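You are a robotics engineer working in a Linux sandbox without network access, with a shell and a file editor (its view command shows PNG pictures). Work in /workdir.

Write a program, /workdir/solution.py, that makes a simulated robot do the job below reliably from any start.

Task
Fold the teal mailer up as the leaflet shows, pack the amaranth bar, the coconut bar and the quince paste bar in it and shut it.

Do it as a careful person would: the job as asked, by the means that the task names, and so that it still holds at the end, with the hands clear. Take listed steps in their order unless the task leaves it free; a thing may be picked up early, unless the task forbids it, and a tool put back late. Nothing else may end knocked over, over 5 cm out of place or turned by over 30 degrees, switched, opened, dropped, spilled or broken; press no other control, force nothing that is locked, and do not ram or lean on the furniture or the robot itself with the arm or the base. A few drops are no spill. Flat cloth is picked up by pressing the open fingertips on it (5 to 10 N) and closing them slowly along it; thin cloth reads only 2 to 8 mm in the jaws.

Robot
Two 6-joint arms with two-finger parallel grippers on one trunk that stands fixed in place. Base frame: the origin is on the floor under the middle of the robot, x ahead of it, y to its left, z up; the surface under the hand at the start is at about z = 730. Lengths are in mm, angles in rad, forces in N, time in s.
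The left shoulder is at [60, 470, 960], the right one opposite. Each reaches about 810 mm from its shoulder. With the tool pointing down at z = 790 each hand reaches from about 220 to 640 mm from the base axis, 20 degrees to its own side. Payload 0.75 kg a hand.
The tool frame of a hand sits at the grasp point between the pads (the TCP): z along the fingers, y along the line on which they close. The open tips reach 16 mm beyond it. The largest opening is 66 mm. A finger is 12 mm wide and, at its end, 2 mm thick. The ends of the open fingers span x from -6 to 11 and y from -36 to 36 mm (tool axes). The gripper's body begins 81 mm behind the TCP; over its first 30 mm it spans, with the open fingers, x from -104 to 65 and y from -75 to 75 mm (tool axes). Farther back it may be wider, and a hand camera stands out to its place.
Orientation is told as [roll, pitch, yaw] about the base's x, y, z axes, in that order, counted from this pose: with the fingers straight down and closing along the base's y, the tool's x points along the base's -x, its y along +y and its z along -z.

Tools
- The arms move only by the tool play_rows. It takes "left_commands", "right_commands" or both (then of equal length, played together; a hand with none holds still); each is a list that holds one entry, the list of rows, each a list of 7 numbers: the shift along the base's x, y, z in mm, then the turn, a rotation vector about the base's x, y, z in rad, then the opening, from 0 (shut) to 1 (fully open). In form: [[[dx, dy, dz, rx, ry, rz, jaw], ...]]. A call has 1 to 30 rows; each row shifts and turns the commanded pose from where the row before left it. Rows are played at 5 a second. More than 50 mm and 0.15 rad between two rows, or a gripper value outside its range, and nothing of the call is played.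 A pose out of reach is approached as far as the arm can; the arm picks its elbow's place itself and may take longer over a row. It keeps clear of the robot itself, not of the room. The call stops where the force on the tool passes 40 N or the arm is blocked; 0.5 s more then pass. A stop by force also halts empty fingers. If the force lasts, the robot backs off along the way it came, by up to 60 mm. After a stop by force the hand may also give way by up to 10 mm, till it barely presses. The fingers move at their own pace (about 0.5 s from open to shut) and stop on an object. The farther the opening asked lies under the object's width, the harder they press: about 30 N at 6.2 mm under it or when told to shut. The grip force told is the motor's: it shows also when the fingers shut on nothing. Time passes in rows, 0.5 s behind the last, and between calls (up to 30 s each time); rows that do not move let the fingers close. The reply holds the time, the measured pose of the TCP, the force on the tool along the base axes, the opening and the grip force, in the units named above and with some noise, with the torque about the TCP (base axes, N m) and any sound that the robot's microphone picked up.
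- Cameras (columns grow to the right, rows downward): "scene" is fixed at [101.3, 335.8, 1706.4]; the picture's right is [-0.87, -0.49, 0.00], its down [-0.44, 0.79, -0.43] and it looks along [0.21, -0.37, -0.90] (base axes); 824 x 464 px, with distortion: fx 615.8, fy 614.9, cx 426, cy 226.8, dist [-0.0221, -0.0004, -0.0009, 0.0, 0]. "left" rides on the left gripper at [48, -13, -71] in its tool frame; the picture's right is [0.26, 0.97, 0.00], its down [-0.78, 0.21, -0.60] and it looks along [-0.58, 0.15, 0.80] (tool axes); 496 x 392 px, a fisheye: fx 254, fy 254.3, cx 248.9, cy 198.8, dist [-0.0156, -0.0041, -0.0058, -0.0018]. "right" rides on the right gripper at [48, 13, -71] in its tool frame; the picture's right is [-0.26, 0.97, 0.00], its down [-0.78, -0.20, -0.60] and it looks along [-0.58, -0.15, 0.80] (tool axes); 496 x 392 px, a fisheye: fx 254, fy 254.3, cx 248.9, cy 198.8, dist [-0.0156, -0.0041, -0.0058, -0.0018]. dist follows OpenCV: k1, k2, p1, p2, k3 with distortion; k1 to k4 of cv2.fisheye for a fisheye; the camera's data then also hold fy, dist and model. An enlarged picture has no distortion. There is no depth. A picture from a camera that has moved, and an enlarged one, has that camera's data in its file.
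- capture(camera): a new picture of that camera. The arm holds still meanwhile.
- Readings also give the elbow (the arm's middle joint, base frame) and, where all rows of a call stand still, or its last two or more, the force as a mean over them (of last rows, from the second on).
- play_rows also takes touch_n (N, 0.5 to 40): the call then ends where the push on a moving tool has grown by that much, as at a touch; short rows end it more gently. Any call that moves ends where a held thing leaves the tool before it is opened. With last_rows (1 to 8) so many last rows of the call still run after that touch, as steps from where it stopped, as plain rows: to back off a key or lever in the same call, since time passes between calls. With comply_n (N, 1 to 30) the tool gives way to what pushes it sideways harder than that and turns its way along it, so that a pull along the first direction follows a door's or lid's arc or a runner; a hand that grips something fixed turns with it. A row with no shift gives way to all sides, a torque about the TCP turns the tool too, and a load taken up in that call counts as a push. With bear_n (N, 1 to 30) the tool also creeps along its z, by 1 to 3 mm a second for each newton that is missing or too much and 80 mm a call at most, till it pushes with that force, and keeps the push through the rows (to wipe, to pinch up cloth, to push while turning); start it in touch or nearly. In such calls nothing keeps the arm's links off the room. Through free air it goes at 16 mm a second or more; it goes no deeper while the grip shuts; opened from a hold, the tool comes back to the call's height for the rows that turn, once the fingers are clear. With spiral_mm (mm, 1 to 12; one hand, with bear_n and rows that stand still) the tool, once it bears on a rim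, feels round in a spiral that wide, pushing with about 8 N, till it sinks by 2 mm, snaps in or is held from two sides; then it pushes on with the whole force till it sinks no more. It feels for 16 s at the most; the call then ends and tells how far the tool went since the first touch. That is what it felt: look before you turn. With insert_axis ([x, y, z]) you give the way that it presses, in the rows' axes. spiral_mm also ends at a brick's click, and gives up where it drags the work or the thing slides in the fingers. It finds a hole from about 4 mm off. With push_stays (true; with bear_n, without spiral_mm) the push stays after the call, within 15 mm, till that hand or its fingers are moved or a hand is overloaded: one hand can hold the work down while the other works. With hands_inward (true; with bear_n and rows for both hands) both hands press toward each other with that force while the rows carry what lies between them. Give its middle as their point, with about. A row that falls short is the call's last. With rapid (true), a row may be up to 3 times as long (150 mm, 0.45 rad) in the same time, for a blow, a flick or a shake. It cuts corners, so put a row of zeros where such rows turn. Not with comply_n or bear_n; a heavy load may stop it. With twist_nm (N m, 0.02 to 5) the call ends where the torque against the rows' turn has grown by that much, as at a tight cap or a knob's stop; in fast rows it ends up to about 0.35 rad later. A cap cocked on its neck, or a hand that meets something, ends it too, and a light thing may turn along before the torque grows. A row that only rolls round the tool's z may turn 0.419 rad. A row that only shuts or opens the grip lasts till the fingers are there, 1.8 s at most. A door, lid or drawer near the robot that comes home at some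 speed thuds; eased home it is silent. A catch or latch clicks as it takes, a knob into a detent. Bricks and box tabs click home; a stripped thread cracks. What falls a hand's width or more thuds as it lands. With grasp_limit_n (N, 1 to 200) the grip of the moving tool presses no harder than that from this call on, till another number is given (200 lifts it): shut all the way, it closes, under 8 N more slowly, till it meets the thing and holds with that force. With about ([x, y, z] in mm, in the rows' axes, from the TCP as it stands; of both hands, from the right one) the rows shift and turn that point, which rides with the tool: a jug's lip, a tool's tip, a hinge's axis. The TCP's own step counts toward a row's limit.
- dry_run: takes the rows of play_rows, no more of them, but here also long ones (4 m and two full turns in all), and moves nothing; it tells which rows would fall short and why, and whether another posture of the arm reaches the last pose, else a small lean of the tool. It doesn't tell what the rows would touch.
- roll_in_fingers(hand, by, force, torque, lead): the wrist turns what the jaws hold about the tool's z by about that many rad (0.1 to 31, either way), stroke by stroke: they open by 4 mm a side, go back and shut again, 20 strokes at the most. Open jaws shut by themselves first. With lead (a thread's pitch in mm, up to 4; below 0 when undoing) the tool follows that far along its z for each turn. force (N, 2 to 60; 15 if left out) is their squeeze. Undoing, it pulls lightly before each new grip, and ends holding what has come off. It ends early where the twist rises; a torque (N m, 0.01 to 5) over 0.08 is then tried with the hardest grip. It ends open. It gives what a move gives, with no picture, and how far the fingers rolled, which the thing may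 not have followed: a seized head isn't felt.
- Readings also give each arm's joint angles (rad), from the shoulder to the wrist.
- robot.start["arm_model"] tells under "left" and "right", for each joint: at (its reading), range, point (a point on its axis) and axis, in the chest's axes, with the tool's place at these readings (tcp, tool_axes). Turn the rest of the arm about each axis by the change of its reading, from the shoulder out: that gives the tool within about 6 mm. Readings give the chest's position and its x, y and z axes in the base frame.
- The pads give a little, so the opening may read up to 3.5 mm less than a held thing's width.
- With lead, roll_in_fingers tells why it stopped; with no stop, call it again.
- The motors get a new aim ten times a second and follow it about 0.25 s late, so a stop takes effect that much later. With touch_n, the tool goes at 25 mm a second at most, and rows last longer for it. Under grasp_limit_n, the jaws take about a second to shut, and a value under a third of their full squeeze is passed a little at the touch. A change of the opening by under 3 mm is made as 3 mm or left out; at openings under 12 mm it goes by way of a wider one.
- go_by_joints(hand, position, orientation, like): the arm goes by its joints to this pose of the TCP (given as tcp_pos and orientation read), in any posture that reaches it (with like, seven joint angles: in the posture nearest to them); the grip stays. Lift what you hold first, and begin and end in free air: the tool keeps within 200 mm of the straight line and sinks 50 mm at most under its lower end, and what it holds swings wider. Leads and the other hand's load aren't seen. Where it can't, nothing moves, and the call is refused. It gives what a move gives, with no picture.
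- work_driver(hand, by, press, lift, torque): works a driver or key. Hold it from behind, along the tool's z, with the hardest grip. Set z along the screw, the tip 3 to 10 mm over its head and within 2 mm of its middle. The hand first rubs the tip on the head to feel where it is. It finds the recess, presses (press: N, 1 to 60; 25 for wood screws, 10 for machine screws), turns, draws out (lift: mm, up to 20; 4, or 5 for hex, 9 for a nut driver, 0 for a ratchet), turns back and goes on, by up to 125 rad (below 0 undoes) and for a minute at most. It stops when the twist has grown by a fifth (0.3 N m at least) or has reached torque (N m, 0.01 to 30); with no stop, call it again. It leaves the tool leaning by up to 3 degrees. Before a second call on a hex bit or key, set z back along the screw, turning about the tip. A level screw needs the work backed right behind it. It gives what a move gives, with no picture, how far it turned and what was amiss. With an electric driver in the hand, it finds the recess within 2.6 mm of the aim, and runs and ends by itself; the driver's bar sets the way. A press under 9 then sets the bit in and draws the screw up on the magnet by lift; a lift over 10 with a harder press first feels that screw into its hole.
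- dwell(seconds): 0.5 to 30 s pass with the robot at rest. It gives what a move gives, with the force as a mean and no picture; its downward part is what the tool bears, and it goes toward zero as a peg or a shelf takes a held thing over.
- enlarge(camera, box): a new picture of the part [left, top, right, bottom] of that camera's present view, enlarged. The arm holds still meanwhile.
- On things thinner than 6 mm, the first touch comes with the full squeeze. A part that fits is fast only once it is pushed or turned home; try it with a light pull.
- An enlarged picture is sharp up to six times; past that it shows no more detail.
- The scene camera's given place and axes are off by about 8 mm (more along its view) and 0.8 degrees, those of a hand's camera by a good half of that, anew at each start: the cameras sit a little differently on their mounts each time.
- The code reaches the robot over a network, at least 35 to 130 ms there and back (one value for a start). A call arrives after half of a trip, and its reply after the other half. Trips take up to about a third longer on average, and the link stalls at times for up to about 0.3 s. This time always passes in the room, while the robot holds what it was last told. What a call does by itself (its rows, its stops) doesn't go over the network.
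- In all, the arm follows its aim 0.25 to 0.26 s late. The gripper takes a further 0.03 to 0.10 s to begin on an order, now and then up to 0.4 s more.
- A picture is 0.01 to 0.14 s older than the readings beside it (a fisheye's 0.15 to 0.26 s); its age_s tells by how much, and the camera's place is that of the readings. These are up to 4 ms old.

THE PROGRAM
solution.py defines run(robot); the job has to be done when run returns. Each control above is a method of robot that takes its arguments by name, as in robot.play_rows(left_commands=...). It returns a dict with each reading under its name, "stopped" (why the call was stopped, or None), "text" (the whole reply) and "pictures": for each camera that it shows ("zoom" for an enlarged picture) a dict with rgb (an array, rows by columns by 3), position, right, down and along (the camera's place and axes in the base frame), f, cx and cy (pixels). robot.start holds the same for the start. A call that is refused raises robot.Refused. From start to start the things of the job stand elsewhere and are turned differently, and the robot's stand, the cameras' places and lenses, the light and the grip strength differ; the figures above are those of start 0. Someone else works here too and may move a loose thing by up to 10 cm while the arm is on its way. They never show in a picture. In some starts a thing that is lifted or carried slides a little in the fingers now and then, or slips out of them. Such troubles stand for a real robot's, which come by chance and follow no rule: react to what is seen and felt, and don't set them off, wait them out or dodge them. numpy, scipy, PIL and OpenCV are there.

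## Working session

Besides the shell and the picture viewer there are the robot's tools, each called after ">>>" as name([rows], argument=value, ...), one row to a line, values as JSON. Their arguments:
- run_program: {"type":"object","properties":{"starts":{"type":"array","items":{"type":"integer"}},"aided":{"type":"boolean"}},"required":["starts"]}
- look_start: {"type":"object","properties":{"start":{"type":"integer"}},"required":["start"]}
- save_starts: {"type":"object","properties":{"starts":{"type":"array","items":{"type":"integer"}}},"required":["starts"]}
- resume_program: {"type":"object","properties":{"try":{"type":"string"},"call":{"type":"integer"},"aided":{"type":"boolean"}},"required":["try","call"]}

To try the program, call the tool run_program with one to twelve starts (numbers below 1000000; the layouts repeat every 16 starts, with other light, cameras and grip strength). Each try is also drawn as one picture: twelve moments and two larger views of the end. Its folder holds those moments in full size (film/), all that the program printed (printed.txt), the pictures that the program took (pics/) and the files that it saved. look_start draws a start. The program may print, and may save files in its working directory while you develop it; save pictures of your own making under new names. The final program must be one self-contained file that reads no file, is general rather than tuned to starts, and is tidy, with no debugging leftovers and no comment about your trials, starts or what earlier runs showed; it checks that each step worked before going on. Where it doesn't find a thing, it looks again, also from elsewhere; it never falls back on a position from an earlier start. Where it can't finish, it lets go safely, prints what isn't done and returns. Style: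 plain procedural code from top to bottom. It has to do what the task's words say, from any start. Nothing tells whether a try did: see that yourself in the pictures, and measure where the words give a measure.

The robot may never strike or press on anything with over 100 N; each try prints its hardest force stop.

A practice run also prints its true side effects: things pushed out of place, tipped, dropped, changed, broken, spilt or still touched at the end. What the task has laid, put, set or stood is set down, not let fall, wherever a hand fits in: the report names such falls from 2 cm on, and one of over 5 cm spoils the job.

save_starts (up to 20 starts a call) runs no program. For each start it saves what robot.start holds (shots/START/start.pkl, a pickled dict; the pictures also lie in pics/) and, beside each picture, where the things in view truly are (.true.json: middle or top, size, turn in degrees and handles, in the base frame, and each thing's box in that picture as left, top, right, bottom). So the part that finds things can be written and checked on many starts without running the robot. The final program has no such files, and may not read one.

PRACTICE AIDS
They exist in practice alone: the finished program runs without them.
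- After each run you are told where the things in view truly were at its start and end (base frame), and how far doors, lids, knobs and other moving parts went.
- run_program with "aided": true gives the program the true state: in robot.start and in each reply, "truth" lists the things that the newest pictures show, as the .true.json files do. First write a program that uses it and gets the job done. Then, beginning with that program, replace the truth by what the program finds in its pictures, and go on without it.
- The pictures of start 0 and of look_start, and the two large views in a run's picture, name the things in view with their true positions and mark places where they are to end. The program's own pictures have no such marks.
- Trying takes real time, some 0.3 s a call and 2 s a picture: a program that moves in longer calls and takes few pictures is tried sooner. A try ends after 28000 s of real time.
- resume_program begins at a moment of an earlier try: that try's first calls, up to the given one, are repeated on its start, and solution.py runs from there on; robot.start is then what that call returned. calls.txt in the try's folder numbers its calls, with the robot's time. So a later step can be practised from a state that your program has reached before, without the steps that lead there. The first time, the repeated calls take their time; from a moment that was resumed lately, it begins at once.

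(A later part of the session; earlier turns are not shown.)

```bash
cd /workdir; cat src/a_geom.py src/b_arm.py
```

```text
import time
from itertools import chain
from types import SimpleNamespace

import cv2
import numpy as np
from scipy.optimize import least_squares
from scipy.spatial.transform import Rotation

LEFT, RIGHT = 'left', 'right'
SIDE = {LEFT: 1, RIGHT: -1}
OTHER = {LEFT: RIGHT, RIGHT: LEFT}
UP = np.array([0., 0., 1.])

world = SimpleNamespace()                       # robot, newest reply, scene camera, who holds what
box = SimpleNamespace()                         # the mailer's place and crease angles
arms = {hand: SimpleNamespace() for hand in SIDE}


class Amiss(Exception):
    """A step has not gone as planned."""


# ---------------------------------------------------------------- geometry

def unit(v):
    return np.asarray(v, float) / np.linalg.norm(v)


def turn_by(vector):
    return cv2.Rodrigues(np.asarray(vector, float))[0]


def turn_of(matrix):
    return Rotation.from_matrix(matrix).as_rotvec()


def about_y(angle):
    c, s = np.cos(angle), np.sin(angle)
    return np.array([[c, 0, s], [0, 1, 0], [-s, 0, c]])


def about_z(angle):
    c, s = np.cos(angle), np.sin(angle)
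    return np.array([[c, -s, 0], [s, c, 0], [0, 0, 1]])


def heading(matrix):
    return np.arctan2(matrix[1, 0], matrix[0, 0])


def inside(polygon, points):
    a, b = polygon[None], np.roll(polygon, -1, 0)[None]
    x, y = points[:, :1], points[:, 1:2]
    cut = a[..., 0] + (b[..., 0] - a[..., 0]) * (y - a[..., 1]) / (b[..., 1] - a[..., 1] + 1e-9)
    return (((a[..., 1] > y) != (b[..., 1] > y)) & (x < cut)).sum(1) % 2 == 1


# ---------------------------------------------------------------- the mailer
# The mailer's frame lies in the middle of its floor: x to the right wall, y to the lid, z up.

HALF_CARD = 1.5


def mailer_panels():
    """Each panel's parent, a point on its crease, the crease's direction and its flat outline."""
    def mirrored(half):
        return half + [(-x, y) for x, y in half[::-1]]

    table = {
        'floor': (None, (0, 0), (0, 0), mirrored([(83.3, -51.5), (83.3, 51.5)])),
        'front': ('floor', (0, -51.5), (-1, 0), mirrored(
            [(1, -99.2), (6, -100.8), (9.4, -104.4), (11.2, -110.1), (80.3, -110.1), (80.3, -51.5)])),
        'back': ('floor', (0, 51.5), (1, 0), mirrored([(80.3, 51.5), (80.3, 110.6)])),
        'lid': ('back', (0, 110.6), (1, 0), mirrored([(72.6, 110.6), (72.6, 210)])),
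        'tuck': ('lid', (0, 210), (1, 0), mirrored(
            [(67.5, 210), (67.5, 241.4), (65.9, 249.3), (61, 256.6), (54.2, 261.2), (45.7, 262.9)]))}
    for hand, side in SIDE.items():
        for name, parent, crease, outline in (
                ('outer', 'floor', 83.3,
                 [(83.3, -51.6), (89, -53), (142.4, -53), (142.4, 53), (89, 53), (83.3, 51.6)]),
                ('top', hand + ' outer', 142.4, [(142.4, -48.7), (149.2, -48.4), (149.2, 48.4), (142.4, 48.7)]),
                ('inner', hand + ' top', 149.2, [(149.2, -48.4), (205.6, -45.5), (205.6, 45.5), (149.2, 48.4)]),
                ('front ear', 'front', 79.9,
                 [(79.9, -108), (101.8, -106.8), (127, -92.4), (127, -59), (122.8, -54.7), (79.9, -54.7)]),
                ('back ear', 'back', 79.9,
                 [(79.9, 54.7), (122.8, 54.7), (127, 59), (127, 92.4), (101.8, 106.8), (79.9, 108)]),
                ('wing', 'lid', 72.1,
                 [(72.1, 113.4), (80, 114.4), (85.8, 116.7), (96.6, 123.6), (105.8, 132.6), (114, 143),
                  (121.9, 155.6), (121.9, 186), (72.1, 204.2)])):
            table[f'{hand} {name}'] = (parent, (-side * crease, 0), (0, side),
                                       [(-side * x, y) for x, y in outline][::-side])
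    return {name: SimpleNamespace(parent=parent, pivot=np.array([*pivot, 0.]), axis=np.array([*axis, 0.]),
                                  outline=np.array(outline, float))
            for name, (parent, pivot, axis, outline) in table.items()}


PANELS = mailer_panels()


def panel_frames(angles):
    """Turn and shift that bring each panel from the flat blank to its folded place."""
    frames = {None: (np.eye(3), np.zeros(3))}
    for name, panel in PANELS.items():
        fold = turn_by(panel.axis * np.radians(angles.get(name, 0)))
        turn, shift = frames[panel.parent]
        frames[name] = (turn @ fold, turn @ (panel.pivot - fold @ panel.pivot) + shift)
    del frames[None]
    return frames


def edge_samples():
    """Points along the rims of both faces of all panels: their panel's number, place and direction."""
    found = []
    for number, panel in enumerate(PANELS.values()):
        steps = np.roll(panel.outline, -1, 0) - panel.outline
        beyond = panel.outline + steps / 2 + [.8 * unit([y, -x]) for x, y in steps]
        panel.creased = np.any([inside(other.outline, beyond) for other in PANELS.values()], 0)
        for start, step in zip(panel.outline, steps):
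            count = int(np.linalg.norm(step) / 4.5)
            found += [(number, *(start + step * (i + .5) / count), face, *unit(step), 0)
                      for i in range(count) for face in (-HALF_CARD, HALF_CARD)]
    found = np.array(found)
    return found[:, 0].astype(int), found[:, 1:4], found[:, 4:7]


EDGE_PANEL, EDGE_POINT, EDGE_ALONG = edge_samples()


def at(x, y, z):
    """A point of the mailer's frame in the base frame."""
    return box.centre + box.turn @ [x, y, z]


def table_height():
    return box.centre[2] - HALF_CARD


def in_box(point):
    return (point - box.centre) @ box.turn


def on_panel(name, point, angles=None):
    """Where a point of the flat blank is now, or would be with some crease angles changed."""
    turn, shift = panel_frames({**box.angles, **(angles or {})})[name]
    return at(*(turn @ np.asarray(point, float) + shift))


def tilt(lean, toward):
    side = np.radians(toward)
    return turn_by(np.radians(lean) * np.array([-np.sin(side), np.cos(side), 0]))


def leaning(lean, toward, spin):
    """Fingers down, the camera on the side `spin`, the wrist leant to the side `toward` (degrees)."""
    return tilt(lean, toward) @ about_z(np.radians(spin)) @ np.diag([1., -1, -1])


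def tool(hand, lean, toward, spin, second_lean=(0, 0)):
    """The same in the mailer's frame, and then leant to another side: told for the right hand, mirrored for the left."""
    turn = tilt(*second_lean) @ leaning(lean, toward, spin)
    return box.turn @ (turn if hand == RIGHT else np.diag([-1, 1, 1]) @ turn @ np.diag([1, -1, 1]))


def own(hand, x, y, z=0.):
    """A point told for the right hand's half of the mailer, in this hand's half."""
    return np.array([-SIDE[hand] * x, y, z], float)

# ---------------------------------------------------------------- the arms

DOWN = np.diag([-1., 1., -1.])                  # the tool's axes at orientation zero
TIP = np.array([3.5, 0, 17.3])                  # between the fingers' ends, in the tool frame
OPENING = 66.
LINKS = np.array([(0, 0, 0), (60, 0, 300), (0, 0, 0), (0, 0, 300), (0, 0, 0), (0, 0, 200.)])
STIFFNESS = np.array([240, 265, 227, 60, 80, 20.])              # N m per rad
FRICTION = np.array([3.5, 17.3, 7.8, 4.6, 4.9, 5.8]) * 1e-3     # how far a moving joint trails for it
SHOULDER_STOP, ELBOW_STRAIGHT = 1.215, .3
ERROR_SPREAD = np.array([.02, .02, .02, .04, .04, .04, 4, 4, 3, 1.5, 1.5, 1.5])


def shoulder(hand):
    return np.array([60., 470 * SIDE[hand], 960])


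def forward(hand, joints):
    place, turn = shoulder(hand), np.eye(3)
    for number, (angle, link) in enumerate(zip(joints, LINKS)):
        turn = turn @ (about_y(angle) if number in (1, 2, 4) else about_z(-SIDE[hand] * angle))
        place = place + turn @ link
    return place, turn


def inverse(hand, place, turn, near=None):
    """The joint angles for a pose of the TCP, or None out of reach."""
    side, upper, bend = SIDE[hand], np.hypot(60, 300), np.arctan2(60, 300)
    wrist = place - 200 * turn[:, 2] - shoulder(hand)
    span = np.linalg.norm(wrist)
    if span > upper + 299.5:
        return None
    swing = np.arctan2(wrist[1], wrist[0])
    lift = (np.arctan2(np.hypot(*wrist[:2]), wrist[2]) - bend
            - np.arccos(np.clip((upper ** 2 + span ** 2 - 300 ** 2) / (2 * upper * span), -1, 1)))
    elbow = np.pi + bend - np.arccos(np.clip((upper ** 2 + 300 ** 2 - span ** 2) / (600 * upper), -1, 1))
    rest = (about_z(swing) @ about_y(lift + elbow)).T @ turn
    postures = [np.array([-side * swing, lift, elbow, -side * np.arctan2(g * rest[1, 2], g * rest[0, 2]),
                          g * np.arccos(np.clip(rest[2, 2], -1, 1)),
                          -side * np.arctan2(g * rest[2, 1], -g * rest[2, 0])]) for g in (1, -1)]
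    return postures[0] if near is None else min(postures, key=lambda q: np.abs(q - near)[3:5].sum())


def take_in(reply):
    world.reply = reply
    world.clicks += 'heard: click' in reply['text']


def read_pose(hand):
    reply = world.reply
    return (np.array(reply[hand + '_tcp_pos'], float),
            Rotation.from_euler('xyz', reply[hand + '_orientation']).as_matrix() @ DOWN)


def read_joints(hand):
    told = np.delete(np.array(world.reply[hand + '_joint angles'], float), 2)
    exact = inverse(hand, *read_pose(hand), told)
    return told if exact is None else exact


def tip_at(hand, joints, errors=None):
    """The fingertips' true pose at these readings, given the arm's measured errors."""
    errors = arms[hand].errors if errors is None else errors
    place, turn = forward(hand, joints + errors[:6])
    return place + errors[6:9] + turn @ (errors[9:] + TIP), turn


def tip_pose(hand, joints=None):
    place, turn = tip_at(hand, read_joints(hand) if joints is None else joints)
    return place + arms[hand].offset, turn


def joints_for(hand, tip, turn, near=None):
    arm = arms[hand]
    joints = inverse(hand, tip - arm.offset - arm.errors[6:9] - turn @ (arm.errors[9:] + TIP), turn, near)
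    if joints is None or joints[1] - arm.errors[1] > SHOULDER_STOP or joints[2] - arm.errors[2] < ELBOW_STRAIGHT:
        raise Amiss(f'a place is out of the {hand} arm\'s reach')
    return joints - arm.errors[:6]


def giving(joints, work):
    """How far the soft joints give under the load whose work (N m) at a posture is `work`."""
    return np.array([work(joints + nudge) - work(joints) for nudge in 1e-5 * np.eye(6)]) / 1e-5 / STIFFNESS


def leads(hand, joints):
    """How far the command has to be ahead of each joint, when it rises and when it falls."""
    def weight(q):
        place, turn = forward(hand, q)
        return 3.01 * np.cos(q[1]) - .6 * np.sin(q[1]) + .00525 * place[2] - .606 * turn[2, 2] - .019 * turn[2, 0]

    sag = giving(joints, weight)
    return sag + np.outer([1, -1], FRICTION + .22 * np.abs(sag)) + arms[hand].extra_leads


def trail(hand):
    """How far the commanded joints are ahead of the read ones."""
    joints = read_joints(hand)
    commanded = inverse(hand, *arms[hand].command, joints)
    return leads(hand, joints).mean(0) if commanded is None else commanded - joints


def anchor(hand):
    """Plan on from where the arm has really got to, without load."""
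    arm = arms[hand]
    arm.joints = arm.aim = read_joints(hand)
    arm.travelled, arm.push = np.zeros(6), np.zeros(3)
    rising, falling = leads(hand, arm.joints)
    arm.slack = np.clip((trail(hand) - falling) / (rising - falling), 0, 1)


def row_to(hand, joints, jaw, push):
    """The rows to one posture: each joint's command is led by its friction, its sag and the push."""
    arm = arms[hand]
    aim = joints + (giving(joints, lambda q: tip_at(hand, q)[0] @ push / 1000) if push.any() else 0)
    change = aim - arm.aim
    moves = np.abs(change) > .0012
    arm.slack = np.where(moves, change > 0, arm.slack)
    arm.travelled = np.where(moves, change + arm.travelled * (change * arm.travelled > 0), arm.travelled)
    rising, falling = leads(hand, joints)
    place, turn = forward(hand, aim + falling + arm.slack * (rising - falling))
    shift, twist = place - arm.command[0], turn_of(turn @ arm.command[1].T)
    count = int(max(np.linalg.norm(shift) / 48, np.linalg.norm(twist) / .145)) + 1
    arm.command, arm.aim = (place, turn), np.where(moves, aim, arm.aim)
    arm.joints, arm.jaw, arm.push = joints, jaw, push
    return [[*map(float, shift / count), *map(float, twist / count), float(jaw)]] * count


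def rows_to(hand, tip=None, turn=None, jaw=None, push=None, step=10):
    """Rows straight from the planned pose to a new one; what isn't given is kept."""
    arm, rows = arms[hand], []
    (old_tip, old_turn), old_jaw, old_push = tip_pose(hand, arm.joints), arm.jaw, arm.push
    arm.turn = arm.turn if turn is None else turn
    shift = np.zeros(3) if tip is None else tip - old_tip
    twist = turn_of(arm.turn @ old_turn.T)
    opening = 0 if jaw is None else jaw - old_jaw
    load = np.zeros(3) if push is None else push - old_push
    count = int(max(np.linalg.norm(shift) / step, 130 * np.linalg.norm(twist) / step, np.linalg.norm(load) / 4.1)) + 1
    for part in np.arange(1, count + 1) / count:
        joints = joints_for(hand, old_tip + shift * part, turn_by(twist * part) @ old_turn, arm.joints)
        rows += row_to(hand, joints, np.clip(old_jaw + opening * part, 0, 1), old_push + load * part)
    return rows


def command_outright(hand, joints):
    """Go to these joint angles; after it the commanded pose is known, whatever it was before."""
    arm = arms[hand]
    arm.command = forward(hand, joints)
    take_in(world.robot.go_by_joints(
        hand=hand, position=arm.command[0].tolist(), like=np.insert(joints, 2, 0).tolist(),
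        orientation=Rotation.from_matrix(arm.command[1] @ DOWN).as_euler('xyz').tolist()))
    anchor(hand)


def resync(hand):
    """After a stop or another call that has changed the commanded pose by itself."""
    command_outright(hand, read_joints(hand) + leads(hand, read_joints(hand)).mean(0))


def play(rows, **options):
    """Play the rows of one hand or both."""
    length = max(map(len, rows.values()))
    rows = {hand: part + [[0.] * 6 + part[-1][6:]] * (length - len(part)) for hand, part in rows.items()}
    for first in range(0, length, 30):
        take_in(world.robot.play_rows(
            **{hand + '_commands': [part[first:first + 30]] for hand, part in rows.items()}, **options))
        if world.reply['stopped'] or 'out of reach' in world.reply['text']:
            raise Amiss(f'a move was cut short ({world.reply["stopped"] or "out of reach"})')


def move(hand, *tips, **how):
    play({hand: [row for tip in tips or [None] for row in rows_to(hand, tip, **how)]})


def set_jaw(hand, jaw, **options):
    """Open or shut the fingers where they are."""
    arms[hand].jaw = jaw
    play({hand: [[0.] * 6 + [float(jaw)]] * 3}, **options)


def learn_leads(hand):
    """After a move through free air: how far each joint has trailed in the direction that it went."""
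    arm, behind = arms[hand], trail(hand)
    rising = arm.travelled > 0
    miss = np.clip(behind - np.where(rising, *leads(hand, arm.joints)), -.012, .012) * (np.abs(arm.travelled) > .015)
    arm.extra_leads = arm.extra_leads + miss * np.where([rising, ~rising], .5, .1)
    anchor(hand)


def place_tip(hand, tip, turn=None, jaw=None, tries=2, step=15):
    """Straight through free air, and once more if the tip isn't there."""
    for _ in range(tries):
        anchor(hand)
        move(hand, tip, turn=turn, jaw=jaw, step=step)
        learn_leads(hand)
        if np.linalg.norm(tip_pose(hand)[0] - tip) < 1:
            break


def rows_by_joints(hand, tip, turn, jaw):
    arm = arms[hand]
    anchor(hand)
    start, goal = arm.joints, joints_for(hand, tip, turn)
    count = int(max(np.linalg.norm(tip - tip_pose(hand)[0]) / 40, np.abs(goal - start).max() / .13)) + 1
    arm.turn = turn
    return [row for i in range(count)
            for row in row_to(hand, start + (goal - start) * (i + 1) / count, arm.jaw if jaw is None else jaw, arm.push)]


def travel(hand, tip, turn, jaw=None):
    """A long way through free air, straight in the joints."""
    travel_both({hand: (tip, turn, jaw)})


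def travel_both(goals):
    play({hand: rows_by_joints(hand, *goal) for hand, goal in goals.items()})
    for hand in goals:
        learn_leads(hand)


def touch_down(hand, point, force):
    """Lower the tip onto a level face at this point and press; the height at which it stands."""
    play({hand: rows_to(hand, point, step=6) + rows_to(hand, push=-force * UP)})
    return tip_pose(hand)[0][2]


def lift(hand, height, step=20):
    anchor(hand)
    move(hand, tip_pose(hand)[0] + height * UP, step=step)


def draw_back(hand, length, step=20):
    """Leave along the fingers' own line."""
    anchor(hand)
    tip, turn = tip_pose(hand)
    move(hand, tip - length * turn[:, 2], step=step)


def wait(seconds):
    take_in(world.robot.dwell(seconds=seconds))
```

```bash
cd /workdir; cat src/c_see.py src/d_track.py
```

```text
# ---------------------------------------------------------------- pictures

def project(picture, points, camera):
    """Pixels of points, for a camera pose (place, axes) given in the points' frame."""
    q = (np.atleast_2d(points) - camera[0]) @ camera[1]
    model, k = picture.get('model'), picture.get('dist')
    if model == 'fisheye':
        off = np.hypot(q[:, 0], q[:, 1]) + 1e-9
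        angle = np.arctan2(off, q[:, 2])
        x, y = q[:, :2].T * angle * np.polyval([*k[3::-1], 1], angle ** 2) / off
    else:
        x, y = q[:, :2].T / np.maximum(q[:, 2], 1e-3)
        if model is not None:
            r2 = np.minimum(x * x + y * y, 2)
            gain = 1 + r2 * (k[0] + r2 * (k[1] + r2 * k[4]))
            x, y = (x * gain + 2 * k[2] * x * y + k[3] * (r2 + 2 * x * x),
                    y * gain + k[2] * (r2 + 2 * y * y) + 2 * k[3] * x * y)
    return np.column_stack([picture['f'] * x + picture['cx'], picture.get('fy', picture['f']) * y + picture['cy']])


def told_camera(picture):
    axes = np.column_stack([picture['right'], picture['down'], picture['along']]).astype(float)
    u, _, v = np.linalg.svd(axes)
    return np.array(picture['position'], float), u @ v


def sample(image, pixels):
    """Values of a one-channel image at pixels of any shape; nan outside it."""
    flat = pixels.reshape(-1, pixels.shape[-2], 2).astype(np.float32)
    values = cv2.remap(image, flat[..., 0], flat[..., 1], cv2.INTER_LINEAR, borderValue=float('nan'))
    return values.reshape(pixels.shape[:-1])


def arm_parts(hand, tip, turn, joints, width):
    """Clouds of points whose hulls enclose an arm: the fingers, the hand's body, the forearm and the upper arm."""
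    def block(xs, ys, zs):
        return np.array([(x, y, z) for x in xs for y in ys for z in zs], float)

    def finger(side, ups):
        return np.vstack([block(np.linspace(-3 - .34 * up, 10 + .21 * up + 5 * (up > 50), 3),
                                side * (width / 2 + np.linspace(-1, min(2.5 + .41 * up, 25), 3)), [TIP[2] + 1 - up])
                          for up in ups])

    parts = [finger(side, ups) for side in (1, -1) for ups in ((0, 25, 50), (56, 70, 90))]
    body = [block((-25, 25), (-80, 80), (-100, -70)), block((-118, 68), (-32, 32), (-140, -68)),
            block((-38, 38), (-38, 38), (-205, -135))]
    ball = block(*[(-45, 45)] * 3)
    wrist, elbow = tip - turn @ (TIP + 200 * UP), shoulder(hand) + about_z(-SIDE[hand] * joints[0]) @ about_y(joints[1]) @ LINKS[1]
    return ([(part - TIP) @ turn.T + tip for part in parts + body]
            + [np.vstack([ball + wrist, ball + elbow]), np.vstack([ball + elbow, ball + shoulder(hand)])])


def prepare(picture, camera, hiding):
    """Add per pixel the amounts of teal and of warm colour, their shares of the brightness,
    and how far the view is free of the `hiding` clouds."""
    image = cv2.GaussianBlur(picture['rgb'].astype(np.float32), (0, 0), .6)
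    grey = (image.min(2) > .8 * image.max(2)) & (image.min(2) > 70) & (image.max(2) < 235)
    cast = np.median(image[grey], 0) if grey.sum() > 2000 else np.ones(3, np.float32)
    r, g, b = picture['channels'] = cv2.split(image * cast.mean() / cast)
    picture['teal'] = .6 * g + .4 * b - r, (np.minimum(g, 1.15 * b) - r) / (g + 25)
    picture['warm'] = r - np.minimum(g, b), 1.5 * (r - np.minimum(g, b)) / (r + 25)
    picture['free'] = free = np.full(r.shape, 9999, np.float32)
    for distance, cloud in sorted(((np.linalg.norm(cloud - camera[0], axis=1).min(), cloud) for cloud in hiding),
                                  key=lambda pair: -pair[0]):
        cloud = (cloud[:, None] + cloud[None]).reshape(-1, 3) / 2
        ahead = (cloud - camera[0]) @ camera[1][:, 2] > .15 * np.linalg.norm(cloud - camera[0], axis=1)
        if ahead.sum() > 2:
            hull = cv2.convexHull(np.round(project(picture, cloud[ahead], camera)).astype(np.int32))
            cv2.fillConvexPoly(free, hull, float(distance))
    if picture.get('model') == 'fisheye':
        rows, columns = np.indices(r.shape)
        free[np.hypot(columns - picture['cx'], rows - picture['cy']) > .485 * r.shape[1]] = 0
    return picture


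def edge_points(angles, chosen=slice(None)):
    """The sample points on the panels' rims, in the mailer's frame, and the rims' directions."""
    turns, shifts = (np.array(part)[EDGE_PANEL[chosen]] for part in zip(*panel_frames(angles).values()))
    return np.einsum('nij,nj->ni', turns, EDGE_POINT[chosen]) + shifts, np.einsum('nij,nj->ni', turns, EDGE_ALONG[chosen])


def first_hits(eye, points, angles):
    """For rays from the eye through points: how far the card is (1 at the point), and whether it is teal there."""
    nearest, teal = np.full(len(points), np.inf), np.zeros(len(points), bool)
    for panel, (turn, shift) in zip(PANELS.values(), panel_frames(angles).values()):
        source, rays = (eye - shift) @ turn, (points - eye) @ turn + 1e-9
        face = (np.clip(source[2], -HALF_CARD, HALF_CARD) - source[2]) / rays[:, 2]
        face[~inside(panel.outline, source[:2] + face[:, None] * rays[:, :2]) | (face <= 0)] = np.inf
        starts, steps = panel.outline - source[:2], np.roll(panel.outline, -1, 0) - panel.outline
        skew = rays[:, :1] * steps[:, 1] - rays[:, 1:2] * steps[:, 0]
        rim = (starts[:, 0] * steps[:, 1] - starts[:, 1] * steps[:, 0]) / skew
        share = (starts[:, 0] * rays[:, 1:2] - starts[:, 1] * rays[:, :1]) / skew
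        rim[(np.abs(share - .5) > .5) | (np.abs(source[2] + rim * rays[:, 2:]) > HALF_CARD) | (rim <= 0)] = np.inf
        reach = np.minimum(face, rim.min(1))
        teal = np.where(reach < nearest, (face == reach) | panel.creased[rim.argmin(1)], teal)
        nearest = np.minimum(nearest, reach)
    return nearest, teal


def edge_pixels(picture, camera, angles):
    """For the rim points where teal is seen to end: their numbers, pixels, outward directions and pixels per mm."""
    points, along = edge_points(angles)
    pixels, distance = project(picture, points, camera), np.linalg.norm(points - camera[0], axis=1)
    chosen = np.flatnonzero((sample(picture['free'], pixels[None])[0] > distance) & ((points - camera[0]) @ camera[1][:, 2] > 10))
    points, along, pixels, distance = points[chosen], along[chosen], pixels[chosen], distance[chosen]
    aside = np.cross((points - camera[0]) / distance[:, None], along)
    lengthwise = np.linalg.norm(aside, axis=1)
    aside /= lengthwise[:, None] + 1e-9
    reach, teal = (part.reshape(4, -1) for part in first_hits(
        camera[0], np.vstack([points + way * aside for way in (-1.8, -.4, .4, 1.8)]), angles))
    usable = ((teal[0] == teal[1]) & (teal[1] != teal[2]) & (teal[2] == teal[3]) & (lengthwise > .3)
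              & (np.abs(reach[1:3] - 1).min(0) * distance < 6))
    tangent = project(picture, points + along, camera) - pixels
    across = np.column_stack([tangent[:, 1], -tangent[:, 0]]) / (np.linalg.norm(tangent, axis=1)[:, None] + 1e-9)
    across *= np.sign(((project(picture, points + aside, camera) - pixels) * across).sum(1) * (teal[1] - .5))[:, None]
    return chosen[usable], pixels[usable], across[usable], picture['f'] / distance[usable]


def find_edges(colour, pixels, outward, reach):
    """From each pixel, the way along `outward` to where a colour ends; nan if not within `reach` pixels."""
    steps = np.arange(-np.ceil(reach.max()) - 3, np.ceil(reach.max()) + 3.1, .5)
    probes = pixels[:, None] + outward[:, None] * steps[None, :, None]
    amount, share = (sample(image, probes) for image in colour)
    middle = steps[5:-5]
    fall = np.nan_to_num(amount[:, 3:-7] - amount[:, 7:-3]) / (np.nan_to_num(amount[:, :-10]).clip(0) + 20)
    good = (share[:, :-10] > .2) & (np.minimum(share[:, 10:], share[:, 8:-2]) < .6 * share[:, :-10])
    score = np.where(good & (np.abs(middle) < reach[:, None] + .5), fall * np.exp(-.35 * (middle / reach[:, None]) ** 2), 0)
    best, rows = np.clip(score.argmax(1), 1, len(middle) - 2), np.arange(len(pixels))
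    before, peak, after = fall[rows, best - 1], fall[rows, best], fall[rows, best + 1]
    fine = np.clip(.5 * (before - after) / np.minimum(before - 2 * peak + after, -1e-6), -1, 1)
    return np.where(score.max(1) > .12, middle[best] + .5 * fine, np.nan)


def support(picture, camera, angles, missing):
    """How well the picture shows the outline that these crease angles give; a point not found counts as `missing`."""
    chosen, pixels, outward, scale = edge_pixels(picture, camera, angles)
    if not len(chosen):
        return 0
    ways = find_edges(picture['teal'], pixels, outward, np.clip(3 * scale, 2.5, 45))
    return np.nan_to_num(1 / (1 + (ways / scale / 2) ** 2), nan=missing).sum()


def fit_outline(picture, camera, angles, spread, loose=None, reaches=(12, 8, 5, 3, 2, 1.5), pivot=(0, 0, 0)):
    """Refine a camera's pose in the mailer's frame, and the crease angles named in `loose`.

    `spread` tells how far the pose may be off (shifts in mm, turns about `pivot` in rad) and
    `loose` the same for angles. Gives the pose, the angles, the number of outline points that
    fit, and their share of those that should be seen."""
    names, pivot = list(loose or {}), np.asarray(pivot, float)
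    spread = np.array([*spread, *[loose[name] for name in names]], float)
    nudges = np.diag([.02] * 3 + [1e-4] * 3 + [.02] * len(names))

    def state(x):
        turn = turn_by(x[3:6])
        return ((pivot + turn @ (camera[0] - pivot) + x[:3], turn @ camera[1]),
                {**angles, **{name: angles.get(name, 0) + change for name, change in zip(names, x[6:])}})

    def misses(x):
        pose, folded = state(x)
        return ((project(picture, edge_points(folded, chosen)[0], pose) - targets) * outward).sum(1) / noise

    x, fitting, expected = np.zeros(len(spread)), 0, 1
    for reach in reaches:
        chosen, pixels, outward, scale = edge_pixels(picture, *state(x))
        if len(chosen) < 8:
            break
        ways, expected = find_edges(picture['teal'], pixels, outward, np.clip(reach * scale, 2.5, 45)), len(chosen)
        targets = pixels + outward * np.nan_to_num(ways)[:, None]
        found = ~np.isnan(ways) & (sample(picture['free'], (targets + 2 * outward)[None])[0] > picture['f'] / scale)
        chosen, targets, outward, noise = chosen[found], targets[found], outward[found], np.hypot(.6, .5 * scale[found])
        if len(chosen) < 8:
            break
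        for _ in range(3):
            miss = misses(x)
            slopes = np.column_stack([(misses(x + nudge) - miss) / nudge.sum() for nudge in nudges])
            weight = .3 / (1 + (miss / max(reach / 2.5, .8)) ** 2)
            information = (slopes.T * weight) @ slopes + np.diag(spread ** -2)
            x = x - np.linalg.solve(information, (slopes.T * weight) @ miss + x / spread ** 2)
        fitting = int((np.abs(misses(x)) < 1.2).sum())
    return *state(x), fitting, fitting / expected


# The fingers as the hand's camera sees them: outline points in the tool frame and their directions.

def finger_outline(width):
    points, directions = [], []
    for side in (1, -1):
        face = width / 2 - .08
        for a in np.linspace(2, 36, 18):
            points.append([8.5 + .209 * a, side * (face + .99 + .408 * a), TIP[2] - a])
            directions.append([.209, side * .408, -1])
        for a in np.linspace(.15, .85, 7):
            points.append([8.5 - 10.05 * a, side * face, TIP[2]])
            directions.append([1, 0, 0])
        for a in np.linspace(2, 44, 18):
            points.append([-1.55 - .339 * a, side * (face + .088 * a), TIP[2] - a])
            directions.append([.339, -side * .088, 1])
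    return np.array(points), np.array(directions)


def measure_mount(hand, picture):
    """Where the hand's camera really sits in the tool frame, from the open fingers in its picture."""
    place, turn = read_pose(hand)
    told = told_camera(picture)
    nominal = ((told[0] - place) @ turn, turn.T @ told[1])
    points, directions = finger_outline(world.reply[hand + '_width'])

    def mount(x):
        return nominal[0] + x[:3], turn_by(x[3:]) @ nominal[1]

    def outline(x):
        pixels = project(picture, points, mount(x))
        tangent = project(picture, points + .1 * directions, mount(x)) - pixels
        across = np.column_stack([tangent[:, 1], -tangent[:, 0]]) / np.linalg.norm(tangent, axis=1)[:, None]
        middles = np.repeat(pixels.reshape(2, -1, 2).mean(1), len(points) // 2, 0)
        return pixels, across * np.sign(((pixels - middles) * across).sum(1))[:, None]

    def contrast(x):
        pixels, out = outline(x)
        return np.nansum(np.clip(sample(shade, pixels + 3 * out) - sample(shade, pixels - 3 * out), -.5, .5))

    bright = cv2.GaussianBlur(picture['rgb'].astype(np.float32), (0, 0), .6).max(2)
    shade, sideways = np.log(bright + 30), np.arange(-10, 10.1, 1.25)
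    x = max((np.r_[nominal[1] @ [a, b, c], 0, 0, 0] for a in sideways for b in sideways for c in (-9, -4.5, 0, 4.5, 9)),
            key=contrast)
    for reach in (7, 4, 2, 2):
        pixels, out = outline(x)
        steps = np.arange(-reach - 1, reach + 1.1, .25)
        values = sample(bright, pixels[:, None] + out[:, None] * steps[None, :, None])
        rise = np.nan_to_num(values[:, 4:] - values[:, :-4])
        targets, clear = pixels + out * steps[2:-2][rise.argmax(1), None], rise.max(1) > 8
        x = least_squares(lambda x: np.r_[((project(picture, points, mount(x)) - targets) * out).sum(1) * clear,
                                          x / [8, 8, 8, .008, .008, .008]],
                          x, loss='cauchy', f_scale=max(.7, reach / 5), x_scale=[1, 1, 1, .005, .005, .005]).x
    return mount(x)


# ---------------------------------------------------------------- keeping track of the mailer

TABLE = 730.
GRID_STEP = 4.
GRID = np.stack(np.meshgrid(np.arange(-100, 1000, GRID_STEP), np.arange(-800, 600, GRID_STEP), indexing='ij'), -1)


def from_above(image, picture, camera, height):
    """An image laid out on the level plane at this height, one value per grid cell."""
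    points = np.column_stack([GRID.reshape(-1, 2), np.full(GRID[..., 0].size, height)])
    pixels = project(picture, points, camera)
    pixels[(points - camera[0]) @ camera[1][:, 2] < 20] = -9
    return sample(image, pixels.reshape(GRID.shape))


def search_mailer(picture, camera, turns, radius):
    """The place whose outline covers the teal best, within `radius` of the present one, and how well."""
    teal = from_above(np.where(picture['free'] < 9999, np.nan, picture['teal'][1]), picture, camera, box.centre[2])
    evidence = np.where(np.isnan(teal), 0, np.where(teal > .22, 1, -.5)).astype(np.float32)
    far = np.linalg.norm(GRID - box.centre[:2], axis=2) > radius
    frames, eye, best = panel_frames(box.angles), camera[0] - box.centre, (-np.inf,)
    for change in turns:
        turn, shape = about_z(change) @ box.turn, np.zeros((161, 161), np.uint8)
        for name, panel in PANELS.items():
            corners = (np.pad(panel.outline, ((0, 0), (0, 1))) @ frames[name][0].T + frames[name][1]) @ turn.T
            shadow = corners + (corners - eye) * corners[:, 2:] / (eye[2] - corners[:, 2:])
            cv2.fillPoly(shape, [np.round((shadow[:, 1::-1] / GRID_STEP + 80) * 16).astype(np.int32)], 1, shift=4)
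        pattern = 2. * shape - cv2.dilate(shape, np.ones((11, 11), np.uint8))
        match = np.where(far, -np.inf, cv2.filter2D(evidence, -1, pattern.astype(np.float32), borderType=0))
        cell = np.unravel_index(match.argmax(), match.shape)
        if match[cell] > best[0]:
            best = (match[cell], np.array([*GRID[cell], box.centre[2]]), turn, match[cell] / shape.sum())
    return best[1:]


def in_box_frame(camera):
    return in_box(camera[0]), box.turn.T @ camera[1]


def hiding_parts(viewer=None):
    """The parts of the arms that can be in a camera's way; for a hand's own camera, only its fingers."""
    return [part for hand in SIDE for part in arm_parts(
        hand, *tip_pose(hand), read_joints(hand), world.reply[hand + '_width'])[:4 if hand == viewer else None]]


def scene_view():
    return prepare(world.robot.capture(camera='scene')['pictures']['scene'], world.scene_camera, hiding_parts())


def scene_zoom(points, margin):
    """An enlarged scene picture of these points and `margin` mm around them."""
    picture = world.scene_picture
    height, width = picture['rgb'].shape[:2]
    pixels = project(picture, points, world.scene_camera)
    room = margin * picture['f'] / np.linalg.norm(np.mean(points, 0) - world.scene_camera[0])
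    low, high = pixels.min(0) - room, pixels.max(0) + room
    half = np.array([width, height]) / 2 * np.clip(((high - low) / [width, height]).max(), 1 / 6, .99)
    middle = np.clip((low + high) / 2, half, [width, height] - half)
    area = [float(v) for v in (*(middle - half), *(middle + half))]
    return prepare(world.robot.enlarge(camera='scene', box=area)['pictures']['zoom'], world.scene_camera, hiding_parts())


def mailer_zoom(margin=25):
    return scene_zoom(edge_points(box.angles)[0] @ box.turn.T + box.centre, margin)


def set_box_by(seen, camera):
    """Put the mailer where a camera, seen at this pose in its frame, says."""
    box.turn = about_z(heading(camera[1] @ seen[1].T))
    box.centre = np.array([*(camera[0] - box.turn @ seen[0])[:2], box.centre[2]])


def doubts():
    """How far each crease that has been bent and is not locked may be from the angle that it is thought to have."""
    return {name: 4 for name in box.angles if name not in box.locked}


def best_choice(picture, camera, angles, choices, missing=-.5, lead=0):
    """The crease angles changed by the choice that the picture supports best, if it is better by `lead`."""
    return max([(support(picture, camera, angles, missing) + lead, angles)]
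               + [(support(picture, camera, {**angles, **choice}, missing), {**angles, **choice}) for choice in choices],
               key=lambda pair: pair[0])[1]


def find_again(radius, turn, creases=()):
    """Find the mailer with the scene camera, if it may be so many mm and degrees off, and these creases at any angle."""
    box.centre, box.turn, _ = search_mailer(scene_view(), world.scene_camera, np.radians(np.arange(-turn, turn + 1, 3)), radius)
    picture = mailer_zoom()
    seen, angles = fit_outline(picture, in_box_frame(world.scene_camera), box.angles, (6, 6, .01, 1e-5, 1e-5, .05), doubts())[:2]
    for name in creases:
        box.angles[name] = best_choice(picture, seen, angles, [{name: angle} for angle in range(-50, 111, 5)], 0, 12)[name]
        angles[name] = box.angles[name]
    set_box_by(seen, world.scene_camera)


def hand_view(hand):
    """A picture from the hand's camera at rest, and where that camera is thought to be."""
    time.sleep(.25)
    picture = world.robot.capture(camera=hand)['pictures'][hand]
    if not hasattr(arms[hand], 'mount'):
        arms[hand].mount = measure_mount(hand, picture)
    hiding = hiding_parts(hand)
    if hand == LEFT and world.carried:
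        tip, turn = tip_pose(hand)
        level = about_z(heading(turn))
        hiding.append(tip + np.array([(x, y, z) for x in (-54, 54) for y in (-21, 21) for z in (-8, 15)]) @ level.T)
    return prepare(picture, hand_camera(hand), hiding), hand_camera(hand)


def hand_camera(hand):
    (tip, turn), mount = tip_pose(hand), arms[hand].mount
    return tip + turn @ (mount[0] - TIP), turn @ mount[1]


def tip_by_camera(hand, camera):
    mount = arms[hand].mount
    turn = camera[1] @ mount[1].T
    return camera[0] - turn @ (mount[0] - TIP), turn


def sighting_misses(hand, sightings, errors):
    misses = [errors / ERROR_SPREAD]
    for joints, seen_tip, seen_turn in sightings:
        tip, turn = tip_at(hand, joints, errors)
        misses += [(tip - seen_tip) / 1.5, turn_of(turn @ seen_turn.T) / .008]
    return np.concatenate(misses)


def look(hand, choices=()):
    """Measure with the hand's camera where the mailer lies beside its fingertips, and its crease angles.

    `choices` lists what some of these angles may be. If the outline fits badly, the mailer is
    sought in a wider range. Gives the picture."""
    arms[hand].offset = np.zeros(3)
    picture, camera = hand_view(hand)
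    tip, fits = in_box(tip_pose(hand)[0]), []

    def fit(seen, angles):
        return fit_outline(picture, seen, angles, (4, 4, 2, .012, .012, .025), doubts(), pivot=tip)

    for wider in (False, True):
        seen, angles = in_box_frame(camera), box.angles
        if wider:
            seen = fit_outline(picture, seen, angles, (15, 15, 2, .005, .005, .08), reaches=(26, 20, 14), pivot=tip)[0]
        if choices:
            angles = best_choice(picture, *fit(seen, angles)[:2], choices)
        fits.append(fit(seen, angles))
        looked(hand, *fits[-1][2:], tip_by_camera(hand, fits[-1][0])[0] - tip, fits[-1][1])  #D
        if fits[-1][3] > .75:
            break
    seen, angles, fitting, share = max(fits, key=lambda fit: fit[2] * fit[3])
    if fitting < 20 or share < .55:
        raise Amiss(f'the {hand} camera does not see the mailer as it should lie')
    box.angles, box.turn = angles, about_z(heading(camera[1] @ seen[1].T))
    shift = tip_pose(hand)[0] - at(*tip_by_camera(hand, seen)[0])
    box.centre, arms[hand].offset = box.centre + shift * [1, 1, 0], -shift * UP
    return picture


def measure(hand, crease, low, high, step=4):
    box.angles.setdefault(crease, 0)
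    look(hand, [{crease: angle} for angle in range(low, high + 1, step)])
    return box.angles[crease]


# ---------------------------------------------------------------- getting ready

def aside(hand):
    return np.array([350., 290 * SIDE[hand] - 30, 960]), DOWN


def stand_aside(*hands, jaw=None):
    travel_both({hand: (*aside(hand), jaw) for hand in hands or SIDE})


def begin(robot):
    world.robot, world.reply, world.clicks = robot, robot.start, 0
    world.holder, world.carried, world.set_on, world.packed = None, None, {}, []
    world.scene_picture = robot.start['pictures']['scene']
    world.scene_camera = told_camera(world.scene_picture)
    box.centre, box.turn, box.angles = np.array([400, -100, TABLE + HALF_CARD]), np.eye(3), {}
    box.locked = set()
    for hand, arm in arms.items():
        arm.errors, arm.offset = np.zeros(12), np.zeros(3)
        arm.extra_leads = np.zeros((2, 6)) + [0, -.0066, .001, .001, -.001, 0]
        arm.jaw, arm.turn = .95, DOWN
        command_outright(hand, joints_for(hand, *aside(hand)))


def find_blank():
    """Find the flat blank in the scene picture; gives that camera's pose in the blank's frame."""
    box.centre, box.turn, quality = search_mailer(scene_view(), world.scene_camera, np.radians(np.arange(0, 360, 4)), 500)
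    if quality < .35:
        raise Amiss('the flat mailer is not to be seen')
    picture, seen = mailer_zoom(40), in_box_frame(world.scene_camera)
    seen = fit_outline(picture, seen, {}, (20, 20, 12, .005, .005, .05), reaches=(20, 14, 9, 6))[0]
    return fit_outline(picture, seen, {}, (20, 20, 12, .012, .012, .05))[0]


def survey():
    """Look at the flat blank from several poses; that gives its place, the arms' errors and the scene camera's."""
    scene_seen, sightings = find_blank(), {hand: [] for hand in SIDE}
    middle = np.array([np.clip(box.centre[0], 330, 380), np.clip(box.centre[1], -110, -40), box.centre[2]])
    for hand, side in SIDE.items():
        for place, lean, spin in (((40, 70, 150), 18, 0), ((10, 20, 100), 35, -55), ((60, 50, 110), 25, 35)):
            travel(hand, middle + np.multiply(place, (1, side, 1)), leaning(lean, 100 * side, 180 + spin * side))
            picture, camera = hand_view(hand)
            centre, turn, _ = search_mailer(picture, camera, np.radians(np.arange(-10, 11, 2.5)), 70)
            seen = (camera[0] - centre) @ turn, turn.T @ camera[1]
            seen = fit_outline(picture, seen, {}, (15, 15, 12, .06, .06, .06), reaches=(25, 18, 12, 8))[0]
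            seen, _, fitting, share = fit_outline(picture, seen, {}, (15, 15, 12, .06, .06, .06))
            if fitting >= 50 and share >= .6:
                sightings[hand].append((read_joints(hand), *tip_by_camera(hand, seen)))
        stand_aside(hand)
        if not sightings[hand]:
            raise Amiss(f'the {hand} camera does not see the mailer')

    def placed(x, hand):
        return [(joints, x[:3] + about_z(x[3]) @ tip, about_z(x[3]) @ turn) for joints, tip, turn in sightings[hand]]

    def misses(x):
        return np.concatenate([[(x[2] - TABLE - HALF_CARD) / 3]] + [
            sighting_misses(hand, placed(x, hand), errors) for hand, errors in zip(SIDE, x[4:].reshape(2, -1))])

    x = least_squares(misses, np.r_[box.centre, heading(box.turn), np.zeros(24)], loss='soft_l1',
                      x_scale=np.r_[5, 5, 5, .02, ERROR_SPREAD, ERROR_SPREAD]).x
    box.centre, box.turn = x[:3], about_z(x[3])
    world.scene_camera = at(*scene_seen[0]), box.turn @ scene_seen[1]
    for hand, errors in zip(SIDE, x[4:].reshape(2, -1)):
        arms[hand].errors = errors
```

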